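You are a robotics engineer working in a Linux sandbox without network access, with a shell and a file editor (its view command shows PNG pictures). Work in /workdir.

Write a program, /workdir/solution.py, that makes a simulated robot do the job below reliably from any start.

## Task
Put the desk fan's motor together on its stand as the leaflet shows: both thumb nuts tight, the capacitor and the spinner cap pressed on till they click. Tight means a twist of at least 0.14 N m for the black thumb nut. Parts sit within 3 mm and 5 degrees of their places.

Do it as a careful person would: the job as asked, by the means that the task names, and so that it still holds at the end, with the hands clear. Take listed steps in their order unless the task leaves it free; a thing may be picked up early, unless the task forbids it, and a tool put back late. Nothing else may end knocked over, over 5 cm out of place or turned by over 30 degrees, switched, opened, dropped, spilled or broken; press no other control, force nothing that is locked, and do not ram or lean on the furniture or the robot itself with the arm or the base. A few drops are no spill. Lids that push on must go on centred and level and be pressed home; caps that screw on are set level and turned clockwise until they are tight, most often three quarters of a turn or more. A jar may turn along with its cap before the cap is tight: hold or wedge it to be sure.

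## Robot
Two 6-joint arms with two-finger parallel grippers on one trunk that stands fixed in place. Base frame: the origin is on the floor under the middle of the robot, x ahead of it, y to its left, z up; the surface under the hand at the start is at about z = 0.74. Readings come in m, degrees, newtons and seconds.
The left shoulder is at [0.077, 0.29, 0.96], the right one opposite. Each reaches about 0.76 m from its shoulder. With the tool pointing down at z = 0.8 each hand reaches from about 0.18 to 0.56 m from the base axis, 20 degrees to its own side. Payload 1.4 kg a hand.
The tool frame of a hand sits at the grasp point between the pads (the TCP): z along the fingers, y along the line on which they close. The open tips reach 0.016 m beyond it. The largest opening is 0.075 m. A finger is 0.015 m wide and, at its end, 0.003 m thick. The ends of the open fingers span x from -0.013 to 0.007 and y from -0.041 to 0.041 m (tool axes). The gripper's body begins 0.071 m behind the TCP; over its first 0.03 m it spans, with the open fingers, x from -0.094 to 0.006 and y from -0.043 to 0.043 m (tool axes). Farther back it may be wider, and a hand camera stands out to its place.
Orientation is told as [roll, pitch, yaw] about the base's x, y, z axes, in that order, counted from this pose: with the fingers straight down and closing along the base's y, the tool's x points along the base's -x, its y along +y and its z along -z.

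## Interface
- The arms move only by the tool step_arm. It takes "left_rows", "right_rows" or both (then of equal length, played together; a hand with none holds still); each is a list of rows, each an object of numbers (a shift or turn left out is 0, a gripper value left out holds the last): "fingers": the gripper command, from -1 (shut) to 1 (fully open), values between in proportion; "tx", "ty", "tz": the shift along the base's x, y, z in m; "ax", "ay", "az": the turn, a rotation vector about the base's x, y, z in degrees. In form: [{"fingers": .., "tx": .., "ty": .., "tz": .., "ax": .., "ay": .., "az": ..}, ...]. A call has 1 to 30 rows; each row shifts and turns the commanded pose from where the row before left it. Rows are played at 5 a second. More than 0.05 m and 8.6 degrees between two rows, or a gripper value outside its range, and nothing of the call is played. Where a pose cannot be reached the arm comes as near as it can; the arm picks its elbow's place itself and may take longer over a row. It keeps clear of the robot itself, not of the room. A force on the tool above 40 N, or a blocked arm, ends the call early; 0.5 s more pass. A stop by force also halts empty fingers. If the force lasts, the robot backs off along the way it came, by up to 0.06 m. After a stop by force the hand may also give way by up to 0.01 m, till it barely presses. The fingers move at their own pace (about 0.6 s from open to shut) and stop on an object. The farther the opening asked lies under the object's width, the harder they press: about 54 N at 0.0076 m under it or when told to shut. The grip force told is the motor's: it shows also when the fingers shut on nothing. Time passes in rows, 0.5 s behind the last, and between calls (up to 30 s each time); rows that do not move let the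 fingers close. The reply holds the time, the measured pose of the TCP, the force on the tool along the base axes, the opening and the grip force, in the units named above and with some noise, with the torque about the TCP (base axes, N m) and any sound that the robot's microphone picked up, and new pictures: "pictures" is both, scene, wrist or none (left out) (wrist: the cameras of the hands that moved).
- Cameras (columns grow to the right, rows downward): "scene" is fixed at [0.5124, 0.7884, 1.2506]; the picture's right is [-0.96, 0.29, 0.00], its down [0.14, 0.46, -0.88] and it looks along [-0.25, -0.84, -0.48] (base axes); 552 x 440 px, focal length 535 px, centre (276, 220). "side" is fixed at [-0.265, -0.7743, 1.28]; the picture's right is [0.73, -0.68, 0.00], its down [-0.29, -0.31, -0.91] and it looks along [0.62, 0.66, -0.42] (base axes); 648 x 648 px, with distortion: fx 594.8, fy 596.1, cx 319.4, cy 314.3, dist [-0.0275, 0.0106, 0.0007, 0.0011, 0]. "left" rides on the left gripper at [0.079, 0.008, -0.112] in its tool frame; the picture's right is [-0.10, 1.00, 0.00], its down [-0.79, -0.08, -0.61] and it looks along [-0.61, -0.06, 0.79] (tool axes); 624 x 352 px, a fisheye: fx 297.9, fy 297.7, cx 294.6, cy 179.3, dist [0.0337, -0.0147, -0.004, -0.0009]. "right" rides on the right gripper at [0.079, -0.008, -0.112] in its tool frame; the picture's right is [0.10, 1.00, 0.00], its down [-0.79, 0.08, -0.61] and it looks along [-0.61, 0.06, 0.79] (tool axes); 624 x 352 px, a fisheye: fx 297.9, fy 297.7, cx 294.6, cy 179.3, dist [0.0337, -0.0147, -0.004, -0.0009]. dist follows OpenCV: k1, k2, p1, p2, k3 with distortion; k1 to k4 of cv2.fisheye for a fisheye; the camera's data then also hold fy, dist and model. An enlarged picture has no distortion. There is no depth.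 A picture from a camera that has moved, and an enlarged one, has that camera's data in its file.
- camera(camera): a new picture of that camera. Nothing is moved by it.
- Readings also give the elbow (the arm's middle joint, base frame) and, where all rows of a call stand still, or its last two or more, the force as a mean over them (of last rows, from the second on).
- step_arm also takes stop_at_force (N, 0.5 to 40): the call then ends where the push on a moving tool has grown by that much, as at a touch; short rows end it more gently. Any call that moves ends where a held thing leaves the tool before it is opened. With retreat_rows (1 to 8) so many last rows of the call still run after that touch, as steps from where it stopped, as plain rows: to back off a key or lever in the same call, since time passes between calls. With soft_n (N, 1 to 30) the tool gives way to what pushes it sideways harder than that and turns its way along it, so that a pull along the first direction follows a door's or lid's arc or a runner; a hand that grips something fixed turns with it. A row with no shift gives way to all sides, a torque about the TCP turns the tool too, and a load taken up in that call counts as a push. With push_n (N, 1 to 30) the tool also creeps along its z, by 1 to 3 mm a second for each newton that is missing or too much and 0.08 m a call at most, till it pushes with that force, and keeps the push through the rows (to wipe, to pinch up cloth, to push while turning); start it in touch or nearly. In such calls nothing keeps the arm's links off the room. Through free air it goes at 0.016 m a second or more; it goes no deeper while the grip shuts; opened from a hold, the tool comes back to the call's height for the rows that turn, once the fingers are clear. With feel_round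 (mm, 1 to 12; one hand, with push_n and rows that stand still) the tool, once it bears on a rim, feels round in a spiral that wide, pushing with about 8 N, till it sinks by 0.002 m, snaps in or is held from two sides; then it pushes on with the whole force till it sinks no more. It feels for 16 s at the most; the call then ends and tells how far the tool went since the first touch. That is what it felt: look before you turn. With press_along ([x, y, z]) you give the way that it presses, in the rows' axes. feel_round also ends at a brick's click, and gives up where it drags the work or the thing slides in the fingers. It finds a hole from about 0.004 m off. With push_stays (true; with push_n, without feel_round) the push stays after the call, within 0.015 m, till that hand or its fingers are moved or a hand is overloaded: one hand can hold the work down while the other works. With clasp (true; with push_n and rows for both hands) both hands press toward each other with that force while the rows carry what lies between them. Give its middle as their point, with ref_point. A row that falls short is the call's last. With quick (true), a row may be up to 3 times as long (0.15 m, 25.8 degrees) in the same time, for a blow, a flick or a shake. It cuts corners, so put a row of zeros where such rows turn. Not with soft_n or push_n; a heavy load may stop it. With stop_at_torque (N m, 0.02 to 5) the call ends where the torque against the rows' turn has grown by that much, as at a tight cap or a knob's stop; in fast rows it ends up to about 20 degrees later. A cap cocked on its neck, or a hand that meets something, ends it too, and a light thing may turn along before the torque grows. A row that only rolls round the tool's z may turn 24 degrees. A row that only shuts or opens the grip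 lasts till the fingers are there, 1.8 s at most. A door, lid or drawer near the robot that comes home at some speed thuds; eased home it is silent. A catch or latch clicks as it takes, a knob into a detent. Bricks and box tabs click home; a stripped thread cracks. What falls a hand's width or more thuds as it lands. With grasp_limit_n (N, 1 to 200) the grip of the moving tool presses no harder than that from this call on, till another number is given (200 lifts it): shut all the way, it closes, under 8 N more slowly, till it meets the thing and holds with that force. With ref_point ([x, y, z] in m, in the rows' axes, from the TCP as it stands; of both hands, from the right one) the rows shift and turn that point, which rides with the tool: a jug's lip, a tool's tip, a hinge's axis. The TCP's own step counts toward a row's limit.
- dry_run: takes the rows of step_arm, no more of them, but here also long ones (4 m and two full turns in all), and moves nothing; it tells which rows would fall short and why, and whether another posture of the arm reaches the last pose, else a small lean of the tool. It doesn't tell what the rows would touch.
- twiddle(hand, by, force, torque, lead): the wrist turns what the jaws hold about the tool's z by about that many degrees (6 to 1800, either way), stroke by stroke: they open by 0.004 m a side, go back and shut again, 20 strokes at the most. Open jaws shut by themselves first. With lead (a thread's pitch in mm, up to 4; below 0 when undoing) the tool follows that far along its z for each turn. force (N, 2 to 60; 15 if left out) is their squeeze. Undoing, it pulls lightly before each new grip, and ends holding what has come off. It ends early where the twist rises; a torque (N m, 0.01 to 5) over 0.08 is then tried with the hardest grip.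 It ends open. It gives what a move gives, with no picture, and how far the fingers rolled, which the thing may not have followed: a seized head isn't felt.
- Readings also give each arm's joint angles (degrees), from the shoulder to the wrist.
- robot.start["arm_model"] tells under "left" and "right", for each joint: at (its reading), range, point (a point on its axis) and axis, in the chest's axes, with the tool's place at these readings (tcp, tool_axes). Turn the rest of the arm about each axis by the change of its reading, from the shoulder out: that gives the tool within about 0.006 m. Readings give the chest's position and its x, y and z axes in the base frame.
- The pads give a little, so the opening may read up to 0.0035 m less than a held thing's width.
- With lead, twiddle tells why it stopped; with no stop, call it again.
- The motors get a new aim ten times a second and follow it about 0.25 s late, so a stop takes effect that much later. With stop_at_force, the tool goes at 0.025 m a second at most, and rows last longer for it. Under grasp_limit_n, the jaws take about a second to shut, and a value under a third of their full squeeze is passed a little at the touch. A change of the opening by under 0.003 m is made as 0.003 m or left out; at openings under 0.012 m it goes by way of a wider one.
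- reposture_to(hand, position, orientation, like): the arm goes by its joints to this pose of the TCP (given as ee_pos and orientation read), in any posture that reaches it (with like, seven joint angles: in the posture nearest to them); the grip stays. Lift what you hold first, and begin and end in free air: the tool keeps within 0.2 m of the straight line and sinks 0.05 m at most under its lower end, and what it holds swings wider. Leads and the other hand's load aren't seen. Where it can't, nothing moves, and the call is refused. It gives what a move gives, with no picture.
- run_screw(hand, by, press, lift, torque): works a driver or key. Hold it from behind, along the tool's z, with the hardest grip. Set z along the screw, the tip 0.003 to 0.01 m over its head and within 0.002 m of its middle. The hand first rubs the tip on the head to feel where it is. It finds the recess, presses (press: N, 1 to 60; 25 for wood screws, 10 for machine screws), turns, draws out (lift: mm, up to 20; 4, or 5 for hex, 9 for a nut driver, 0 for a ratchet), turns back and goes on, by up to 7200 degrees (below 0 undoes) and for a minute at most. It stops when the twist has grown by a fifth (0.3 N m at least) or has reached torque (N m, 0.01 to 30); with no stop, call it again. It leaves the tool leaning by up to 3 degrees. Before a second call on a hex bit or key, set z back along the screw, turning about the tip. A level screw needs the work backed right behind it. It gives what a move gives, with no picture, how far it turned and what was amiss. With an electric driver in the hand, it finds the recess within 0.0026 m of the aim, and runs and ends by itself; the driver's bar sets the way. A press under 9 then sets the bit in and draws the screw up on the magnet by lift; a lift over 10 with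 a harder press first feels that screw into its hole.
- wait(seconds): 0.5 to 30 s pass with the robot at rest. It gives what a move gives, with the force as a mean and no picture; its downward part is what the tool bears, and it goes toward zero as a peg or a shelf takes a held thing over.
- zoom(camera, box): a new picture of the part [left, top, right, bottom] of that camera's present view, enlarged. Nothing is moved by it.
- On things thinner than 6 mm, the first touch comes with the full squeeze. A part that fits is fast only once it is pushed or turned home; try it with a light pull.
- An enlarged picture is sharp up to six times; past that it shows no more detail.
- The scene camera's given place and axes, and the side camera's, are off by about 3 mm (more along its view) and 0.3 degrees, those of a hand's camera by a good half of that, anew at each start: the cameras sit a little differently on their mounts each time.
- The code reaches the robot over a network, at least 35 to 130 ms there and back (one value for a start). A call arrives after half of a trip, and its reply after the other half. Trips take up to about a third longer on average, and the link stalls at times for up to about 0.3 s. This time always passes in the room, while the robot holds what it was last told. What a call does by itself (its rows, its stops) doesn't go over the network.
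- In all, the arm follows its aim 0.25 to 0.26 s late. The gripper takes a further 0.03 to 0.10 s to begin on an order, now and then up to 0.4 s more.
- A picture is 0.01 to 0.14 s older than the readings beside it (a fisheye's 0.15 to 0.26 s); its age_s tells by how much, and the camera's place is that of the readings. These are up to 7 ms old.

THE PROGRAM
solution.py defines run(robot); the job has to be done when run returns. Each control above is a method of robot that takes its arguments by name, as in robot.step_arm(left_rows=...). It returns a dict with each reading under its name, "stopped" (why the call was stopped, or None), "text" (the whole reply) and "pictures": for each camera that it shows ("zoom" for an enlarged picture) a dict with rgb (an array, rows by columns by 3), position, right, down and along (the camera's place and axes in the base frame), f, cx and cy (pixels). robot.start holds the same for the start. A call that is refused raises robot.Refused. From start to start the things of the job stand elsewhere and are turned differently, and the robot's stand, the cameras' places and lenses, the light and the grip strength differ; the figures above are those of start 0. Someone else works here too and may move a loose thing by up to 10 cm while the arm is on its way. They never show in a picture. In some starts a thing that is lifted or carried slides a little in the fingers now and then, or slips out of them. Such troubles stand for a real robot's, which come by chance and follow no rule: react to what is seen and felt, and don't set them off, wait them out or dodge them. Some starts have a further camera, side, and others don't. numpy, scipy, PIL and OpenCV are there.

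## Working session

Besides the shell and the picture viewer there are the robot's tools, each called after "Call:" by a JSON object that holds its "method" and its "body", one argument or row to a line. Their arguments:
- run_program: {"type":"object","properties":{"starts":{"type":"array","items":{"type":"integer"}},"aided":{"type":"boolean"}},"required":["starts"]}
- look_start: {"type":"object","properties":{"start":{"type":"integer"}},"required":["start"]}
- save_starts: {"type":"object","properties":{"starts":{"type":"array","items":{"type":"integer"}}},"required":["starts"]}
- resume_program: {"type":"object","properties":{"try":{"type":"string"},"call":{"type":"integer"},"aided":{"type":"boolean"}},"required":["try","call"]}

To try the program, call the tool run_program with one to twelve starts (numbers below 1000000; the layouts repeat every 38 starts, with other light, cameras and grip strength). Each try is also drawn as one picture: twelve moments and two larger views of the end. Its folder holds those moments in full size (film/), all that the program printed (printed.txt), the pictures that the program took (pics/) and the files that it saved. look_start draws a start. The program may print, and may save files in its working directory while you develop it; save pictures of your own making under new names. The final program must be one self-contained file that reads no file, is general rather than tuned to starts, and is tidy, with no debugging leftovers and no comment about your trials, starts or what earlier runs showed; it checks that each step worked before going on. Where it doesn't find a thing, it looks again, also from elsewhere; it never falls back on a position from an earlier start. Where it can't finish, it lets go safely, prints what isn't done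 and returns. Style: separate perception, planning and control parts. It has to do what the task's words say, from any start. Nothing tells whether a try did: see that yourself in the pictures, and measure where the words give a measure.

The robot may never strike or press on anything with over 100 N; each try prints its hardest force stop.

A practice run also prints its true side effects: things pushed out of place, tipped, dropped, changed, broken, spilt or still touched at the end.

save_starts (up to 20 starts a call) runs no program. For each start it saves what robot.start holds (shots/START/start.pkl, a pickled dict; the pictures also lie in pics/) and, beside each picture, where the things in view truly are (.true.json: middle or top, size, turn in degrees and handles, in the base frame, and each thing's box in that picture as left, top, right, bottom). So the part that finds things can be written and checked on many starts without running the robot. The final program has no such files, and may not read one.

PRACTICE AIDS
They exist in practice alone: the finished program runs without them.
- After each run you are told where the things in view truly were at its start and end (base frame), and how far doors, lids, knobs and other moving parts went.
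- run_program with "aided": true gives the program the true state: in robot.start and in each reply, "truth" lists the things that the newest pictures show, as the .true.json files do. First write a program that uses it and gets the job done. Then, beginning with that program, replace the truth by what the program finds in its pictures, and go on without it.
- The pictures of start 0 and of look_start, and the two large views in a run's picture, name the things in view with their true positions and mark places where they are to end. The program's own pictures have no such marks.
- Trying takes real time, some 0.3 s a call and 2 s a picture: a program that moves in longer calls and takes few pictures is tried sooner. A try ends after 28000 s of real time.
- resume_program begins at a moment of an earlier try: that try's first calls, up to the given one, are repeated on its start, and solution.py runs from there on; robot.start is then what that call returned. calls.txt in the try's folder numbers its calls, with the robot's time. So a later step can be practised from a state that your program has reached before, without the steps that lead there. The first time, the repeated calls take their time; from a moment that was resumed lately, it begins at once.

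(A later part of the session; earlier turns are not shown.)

```bash
cd /workdir && awk '/^def fetch/{f=1} f' runs/028_start0/solution.py | tail -n +22 | cut -c1-260; for r in 021 022 023 024 025 026; do echo "== $r"; ls runs/${r}_*/ck_* 2>/dev/null | head -20 | xargs -n1 basename 2>/dev/null | tr '\n' ' '; done; cat dev/x6.py | head -5 | cut -c1-200
```

```text
== 021
ck_nut_on.pkl == 022
ck_nut_ready.pkl == 023
ck_seated.pkl == 024
ck_after_blade.pkl ck_held.pkl ck_over.pkl == 025
ck_after_cap.pkl ck_held.pkl ck_over.pkl ck_survey.pkl ck_survey.pkl == 026
exec(open('/workdir/dev/ins.py').read())
@guarded
def run(robot):
    job = begin(robot, '/workdir/runs/014_start31/ck_over_bush.pkl'); w, e, P = job.world, job.eyes, job.planner; L, R = job.arms
    rng = np.random.default_rng(0)
```

```bash
cd /workdir && grep -l "quick=True" runs/*/solution.py; awk '/^def release/{f=1} f' runs/024_start31/solution.py | tail -n +5 | cut -c1-260
```

```text
runs/022_start31/solution.py
```

```bash
cd /workdir && for r in 028_start0 022_start31 023_start31 024_start31; do echo "=== $r"; awk '/^def guarded/{f=1} f' runs/$r/solution.py | tail -n +7 | cut -c1-240; done
```

```text
=== 028_start0
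exec(open('/workdir/dev/ins.py').read())
def tipped(s, height, shift, ax, ay):
    T = s.goal(height); S = s.stand.pose; R = S[:3, :3]
    pivot = carry(S @ raised(s.placed, height), (0, 0, 0))
    return pose(pivot + R @ (np.array(shift) * MM), R @ turn(np.radians([ax, ay, 0])) @ R.T) @ pose(-pivot) @ T
@guarded
def run(robot):
    job = begin(robot, '/workdir/runs/025_start0/ck_held.pkl'); w, e, P = job.world, job.eyes, job.planner; L, R = job.arms; one = lambda k: w.of_kind(k)[0]
    th = one(CAPACITOR); h = L.hand; r = P.seating(h, th, CAPACITOR.seats[0], th.local, 0.036); s = Seating(L, e, CAPACITOR.seats[0], None); s.choose(r.pose); s.opening = r.opening
    L.travel(s.goal(0.02)); s.look()
    for k in range(12):
        L.glide(s.goal(0.016), 6 * MM, push=0.0); 
        if k % 3 == 0: s.look()
        sx, sy = (1, -1)[k % 2], (1, -1)[k // 2 % 2]   # wall is at -sx, -sy
        ax, ay = 5 * sy, -10 * sx
        F = lambda fx, fy, fz: s.stand.pose[:3, :3] @ (-sx * fx, -sy * fy, -fz)
        go = lambda way, f: L.play(L.postures([tipped(s, z * MM, (sx * x, sy * y, 0), a * ax, b * ay) for z, x, y, a, b in way]), push=f)
        L.glide(tipped(s, 0.013, (2 * sx, 2 * sy, 0), ax, ay), 4 * MM)
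        L.settle(tipped(s, 0.013, (2 * sx, 2 * sy, 0), ax, ay), 1.2 * MM, th.local[:3, 3], 2); tell(s, 'over')
        go([(10, 2, 2, 1, 1), (8, 2, 2, 1, 1), (6.5, 2, 2, 1, 1)], F(0, 0, 0.8)); tell(s, 'down')
        go([(6.5, 0, 0, 1, 1), (6.5, -2, -2, 1, 1), (6, -2, -2, 1, 1), (6, -2, -2, .6, 1), (6, -2, -2, .3, 1), (6, -2, -1.5, 0, 1), (5, -2, -1, 0, .7), (5, -2, -1, 0, .4), (4, -2, -1, 0, .2), (4, -1.5, -1, 0, 0)], F(1.2, 1.0, 1.5)); tell(s,
        L.glide(s.goal(0.002), 3 * MM, push=2.5); tell(s, 'RESULT sunk %d %d' % (sx, sy)); tell_truth(CAPACITOR)
=== 022_start31
exec(open('/workdir/dev/ins.py').read())
@guarded
def run(robot):
    job = begin(robot, '/workdir/runs/021_start31/ck_nut_on.pkl'); w, e, P = job.world, job.eyes, job.planner; L, R = job.arms
    h = L.hand; nut = h.load; seat = min(NUT.seats, key=lambda T: np.linalg.norm((w.stand.pose @ T)[:2, 3] - h.base[:2]))
    L.relax(); job.let_go(L, w.stand, 0.028); L.glide(raised(h.pose, 0.07))
    def at(a, z): R_ = tool_rotation(a); return pose(carry(w.stand.pose @ seat, (0, 0, z + 0.008)) - R_ @ (0.001, 0, 0.010), R_)
    arc = np.arange(-58, -150, -11.25); L.travel(at(arc[0], 0.04)); e.measure(h, w.stand); e.measure(h, nut); z = 0.005
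    L.glide(at(arc[0], z)); L.settle(at(arc[0], z), 0.001); snapshot(job, 'nut_ready')
    for k in range(34):
        L.shut(15); L.play(L.postures([at(a, z) for a in arc[1:]]), push=0.7, quick=True)
        t = min(truths(NUT), key=lambda t: np.linalg.norm(np.array(t['centre']) - nut.centre))
        say('STROKE', k, t['yaw'], t['foot_top_z'], 'stand', truths(STAND)[0]['yaw'], 'off', twist_between(at(arc[-1], z), h.pose) * SC, 'lag', np.degrees(L.aim - h.q), 'gap', h.gap)
        z = t['foot_top_z'][0] - 0.811
        L.open(0.028); L.play(L.postures([at(a, z) for a in arc[-2::-1]]), quick=True)
        say('BACK', twist_between(at(arc[0], z), h.pose) * SC)
        if k % 4 == 0: e.measure(h, nut); say('NUT', nut.local[:3, 3] * 1000)
=== 023_start31
exec(open('/workdir/dev/ins.py').read())
@guarded
def run(robot):
    now = dict(robot.start)
    job = begin(robot, '/workdir/runs/022_start31/ck_nut_ready.pkl'); w, e, P = job.world, job.eyes, job.planner; L, R = job.arms
    h = L.hand; nut = min(w.of_kind(NUT), key=lambda t: t.centre[1]); seat = min(NUT.seats, key=lambda T: np.linalg.norm((w.stand.pose @ T)[:2, 3] - h.base[:2]))
    Dev.n = 334; L.step([{}]); L.lose_aim(); w.place(nut, w.stand, w.stand.pose @ seat, doubt_of(0.0005, 0.5))
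    def at(a, z): R_ = tool_rotation(a); return pose(carry(w.stand.pose @ seat, (0, 0, z + 0.009)) - R_ @ (0.001, 0, 0.010), R_)
    L.glide(at(-70, 0.02)); e.measure(h, w.stand); e.measure(h, nut); L.glide(at(-70, 0.0)); L.settle(at(-70, 0.0), 0.001); snapshot(job, 'seated')
    def report(tag, a, r):
        t = min(truths(NUT), key=lambda t: np.linalg.norm(np.array(t['centre']) - nut.centre))
        say('STROKE', tag, a, t['yaw'], 'stand', truths(STAND)[0]['yaw'], 'off', twist_between(at(a, 0), h.pose) * SC, 'lag', np.degrees(L.aim - h.q), 'Mz', r['left_moment'][2], r['left_grasp_force'], 'crack' in L.text)
    for force in (30, 200, 200, 200):
        L.shut(force); report(force, -70, L.step([{}] * 3))
        for a in (-72, -74, -77, -80, -85, -90, -100, -110, -120):
            L.glide(at(a, 0), push=0.0); report(force, a, L.step([{}] * 2))
        L.relax(); L.open(0.028); L.glide(at(-70, 0)); L.settle(at(-70, 0.0), 0.001)
=== 024_start31
exec(open('/workdir/dev/ins.py').read())
def pressing(job, s, arm):
    q = arm.postures(s.goal(s.height()))
    for n in (3, 6, 10, 14, 18, 22, 27, 32, 37):
        arm.press(q, n); tell(s, 'press %d' % n); tell_truth(s.thing.kind)
        if 'click' in arm.text: break
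@guarded
def run(robot):
    if robot.start['time_s'] == 0:
        job = begin(robot); w, e, P = job.world, job.eyes, job.planner; L, R = job.arms; one = lambda k: w.of_kind(k)[0]
        aided_survey(job); snapshot(job, 'survey')
        s = fetch(job, L, one(CAPACITOR), CAPACITOR.seats[0]); snapshot(job, 'held')
        try: s.lower(0.0025)
        except Setback as x: say(x)
        snapshot(job, 'over'); tell_truth(CAPACITOR); pressing(job, s, L); release(job, s); snapshot(job, 'after_cap')
        return
    job = begin(robot, '/workdir/runs/017_start31/ck_after_shell.pkl'); w, e, P = job.world, job.eyes, job.planner; L, R = job.arms; one = lambda k: w.of_kind(k)[0]
    s = fetch(job, R, one(BLADE), BLADE.seats[0], guide=one(ROTOR)); s.lower(0); release(job, s); snapshot(job, 'after_blade')
    s = fetch(job, L, one(CAP), CAP.seats[0], guide=one(ROTOR)); snapshot(job, 'held')
    try: s.lower(0.004)
    except Setback as x: say(x)
    snapshot(job, 'over'); pressing(job, s, L); release(job, s)
```

```bash
cd /workdir && grep STROKE runs/023_start31/dev.txt | sed 's/off.*lag/lag/' | cut -c1-150 | head -42; grep -n "fetch(" runs/01[5-9]_start31/solution.py runs/02[01]_start31/solution.py | grep -v "def " | cut -c1-200; grep -h "heard" runs/02*/dev.txt | cut -c1-220 | head -5
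```

```text
[342 608] STROKE 30 -70 14.0 stand -47.0 lag [ 0.2   0.64 -0.46 -0.09  0.01 -0.01] Mz 0.05 30.6 False
[344 610] STROKE 30 -72 13.0 stand -47.0 lag [ 0.28 -0.58  0.16  0.3   0.04 -1.03] Mz 0.13 31.2 False
[346 612] STROKE 30 -74 13.0 stand -47.0 lag [ 0.29 -0.79  0.51  0.16  0.02 -1.42] Mz 0.15 31.3 False
[348 614] STROKE 30 -77 12.0 stand -47.0 lag [ 0.33 -0.46 -0.06  0.2   0.15 -1.07] Mz 0.16 31.3 False
[350 616] STROKE 30 -80 12.0 stand -47.0 lag [ 0.37 -0.67  0.31  0.34  0.41 -1.23] Mz 0.12 31.2 False
[352 618] STROKE 30 -85 12.0 stand -47.0 lag [ 0.36 -0.72  0.4  -0.15  0.38 -0.92] Mz 0.09 30.5 False
[354 620] STROKE 30 -90 12.0 stand -47.0 lag [ 0.29 -0.83  0.59 -0.23  0.17 -0.8 ] Mz 0.05 29.3 False
[356 623] STROKE 30 -100 12.0 stand -47.0 lag [ 0.25 -0.74  0.47 -0.03  0.27 -0.72] Mz 0.05 30.3 False
[358 625] STROKE 30 -110 7.0 stand -47.0 lag [ 0.26 -0.71  0.45  0.26  0.45 -1.81] Mz 0.18 31.8 False
[360 628] STROKE 30 -120 0.0 stand -47.0 lag [ 0.27 -0.49  0.05  0.74  0.54 -2.11] Mz 0.25 32.5 False
[366 636] STROKE 200 -70 -1.0 stand -47.0 lag [ 0.02  0.09 -0.42  0.26  0.21  0.13] Mz -0.02 52.0 False
[368 638] STROKE 200 -72 -1.0 stand -47.0 lag [ 0.31 -0.56  0.38 -0.03  0.11 -1.6 ] Mz 0.22 51.9 False
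[370 640] STROKE 200 -74 -2.0 stand -47.0 lag [ 0.35 -0.63  0.51  0.07  0.27 -2.16] Mz 0.26 51.9 False
[372 642] STROKE 200 -77 -4.0 stand -47.0 lag [ 0.41 -0.6   0.46  0.02  0.37 -2.4 ] Mz 0.3 51.6 False
[374 644] STROKE 200 -80 -7.0 stand -47.0 lag [ 0.4  -0.52  0.33  0.17  0.34 -2.5 ] Mz 0.29 52.1 False
[376 646] STROKE 200 -85 -11.0 stand -47.0 lag [ 0.46 -0.63  0.55  0.04  0.5  -2.64] Mz 0.38 51.7 False
[378 648] STROKE 200 -90 -15.0 stand -47.0 lag [ 0.46 -0.64  0.59  0.08  0.53 -2.72] Mz 0.38 51.5 False
[380 651] STROKE 200 -100 -18.0 stand -47.0 lag [ 0.48 -0.61  0.51  0.2   0.45 -2.9 ] Mz 0.36 51.9 False
[382 653] STROKE 200 -110 -19.0 stand -47.0 lag [ 0.55 -0.53  0.35  0.13  0.59 -1.72] Mz 0.24 52.4 False
[384 656] STROKE 200 -120 -19.0 stand -47.0 lag [ 0.28 -0.72  0.6  -0.11  0.22 -0.9 ] Mz 0.03 52.0 False
[390 664] STROKE 200 -70 -19.0 stand -47.0 lag [-0.03 -0.67 -0.08  0.18  0.14  0.28] Mz -0.05 52.0 False
[392 666] STROKE 200 -72 -19.0 stand -47.0 lag [ 0.32 -0.68  0.3   0.3   0.17 -0.8 ] Mz 0.09 51.6 False
[394 668] STROKE 200 -74 -19.0 stand -47.0 lag [ 0.29 -0.7   0.31  0.43  0.31 -0.53] Mz 0.06 52.3 False
[396 670] STROKE 200 -77 -19.0 stand -47.0 lag [ 0.37 -0.68  0.27  0.08  0.48 -0.44] Mz 0.01 51.8 False
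[398 672] STROKE 200 -80 -19.0 stand -47.0 lag [ 0.25 -0.86  0.6   0.01  0.38 -0.05] Mz -0.02 51.8 False
[400 674] STROKE 200 -85 -19.0 stand -47.0 lag [ 0.25 -0.77  0.44  0.05  0.45 -0.55] Mz 0.02 51.9 False
[402 676] STROKE 200 -90 -19.0 stand -47.0 lag [ 0.38 -0.5   0.05  0.66  0.6  -2.11] Mz 0.28 52.1 False
[404 679] STROKE 200 -100 -21.0 stand -47.0 lag [ 0.44 -0.72  0.38  0.4   0.59 -2.75] Mz 0.38 52.7 False
[406 681] STROKE 200 -110 -22.0 stand -47.0 lag [ 0.53 -0.47 -0.04  0.59  0.66 -2.05] Mz 0.28 51.9 False
[408 684] STROKE 200 -120 -22.0 stand -47.0 lag [ 0.4  -0.53 -0.    0.56  0.38 -1.19] Mz 0.14 51.9 False
[414 692] STROKE 200 -70 -22.0 stand -47.0 lag [ 0.25  0.61 -0.41  0.18  0.08  0.25] Mz -0.02 51.8 False
[416 694] STROKE 200 -72 -22.0 stand -47.0 lag [ 0.34 -0.54  0.14  0.01  0.18 -1.1 ] Mz 0.16 51.8 False
[418 696] STROKE 200 -74 -22.0 stand -47.0 lag [ 0.38 -0.47  0.02  0.3   0.12 -1.15] Mz 0.12 51.9 False
[420 698] STROKE 200 -77 -22.0 stand -47.0 lag [ 0.38 -0.39 -0.12  0.47  0.27 -1.15] Mz 0.08 51.8 False
[422 700] STROKE 200 -80 -22.0 stand -47.0 lag [ 0.34 -0.56  0.18  0.43  0.32 -0.79] Mz 0.08 52.0 False
[424 703] STROKE 200 -85 -22.0 stand -47.0 lag [ 0.2  -0.66  0.38 -0.08  0.36 -0.11] Mz -0.02 52.0 False
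[426 705] STROKE 200 -90 -22.0 stand -47.0 lag [ 0.3  -0.85  0.75 -0.2   0.48 -1.2 ] Mz 0.13 51.6 False
[428 707] STROKE 200 -100 -23.0 stand -47.0 lag [ 0.45 -0.65  0.43  0.46  0.62 -3.15] Mz 0.39 52.2 False
[430 710] STROKE 200 -110 -23.0 stand -47.0 lag [ 0.51 -0.76  0.59  0.16  0.61 -2.38] Mz 0.34 52.3 False
[432 712] STROKE 200 -120 -24.0 stand -47.0 lag [ 0.43 -0.88  0.7  -0.1   0.35 -1.26] Mz 0.12 52.1 False
runs/016_start31/solution.py:1676:        s = fetch(job, arm, one(kind), kind.seats[0], short=short, guide=guide and one(guide))
runs/017_start31/solution.py:1680:        s = fetch(job, L, one(CAPACITOR), CAPACITOR.seats[0]); snapshot(job, 'held')
runs/017_start31/solution.py:1692:        s = fetch(job, arm, one(kind), kind.seats[0], short=short, guide=guide and one(guide))
runs/017_start31/solution.py:1694:    s = fetch(job, L, one(NUT), NUT.seats[0], steepest=3); snapshot(job, 'nut_held')
runs/019_start31/solution.py:1697:    s = fetch(job, R, one(SHELL), SHELL.seats[0], guide=one(ROTOR))
runs/021_start31/solution.py:1699:    s = fetch(job, L, nut, seat, steepest=3)
[256 476]    step l 3  [437.1  51.4 870.8] F [1.1, -1.2, 13.1] M [-0.03, -0.02, -0.04] g 22.4  ['heard: snap']
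[90 158]    step l 3  [412.9  14.7 781.2] F [1.8, -1.7, 15.2] M [-0.11, -0.02, -0.04] g 34.9  ['heard: snap']
```

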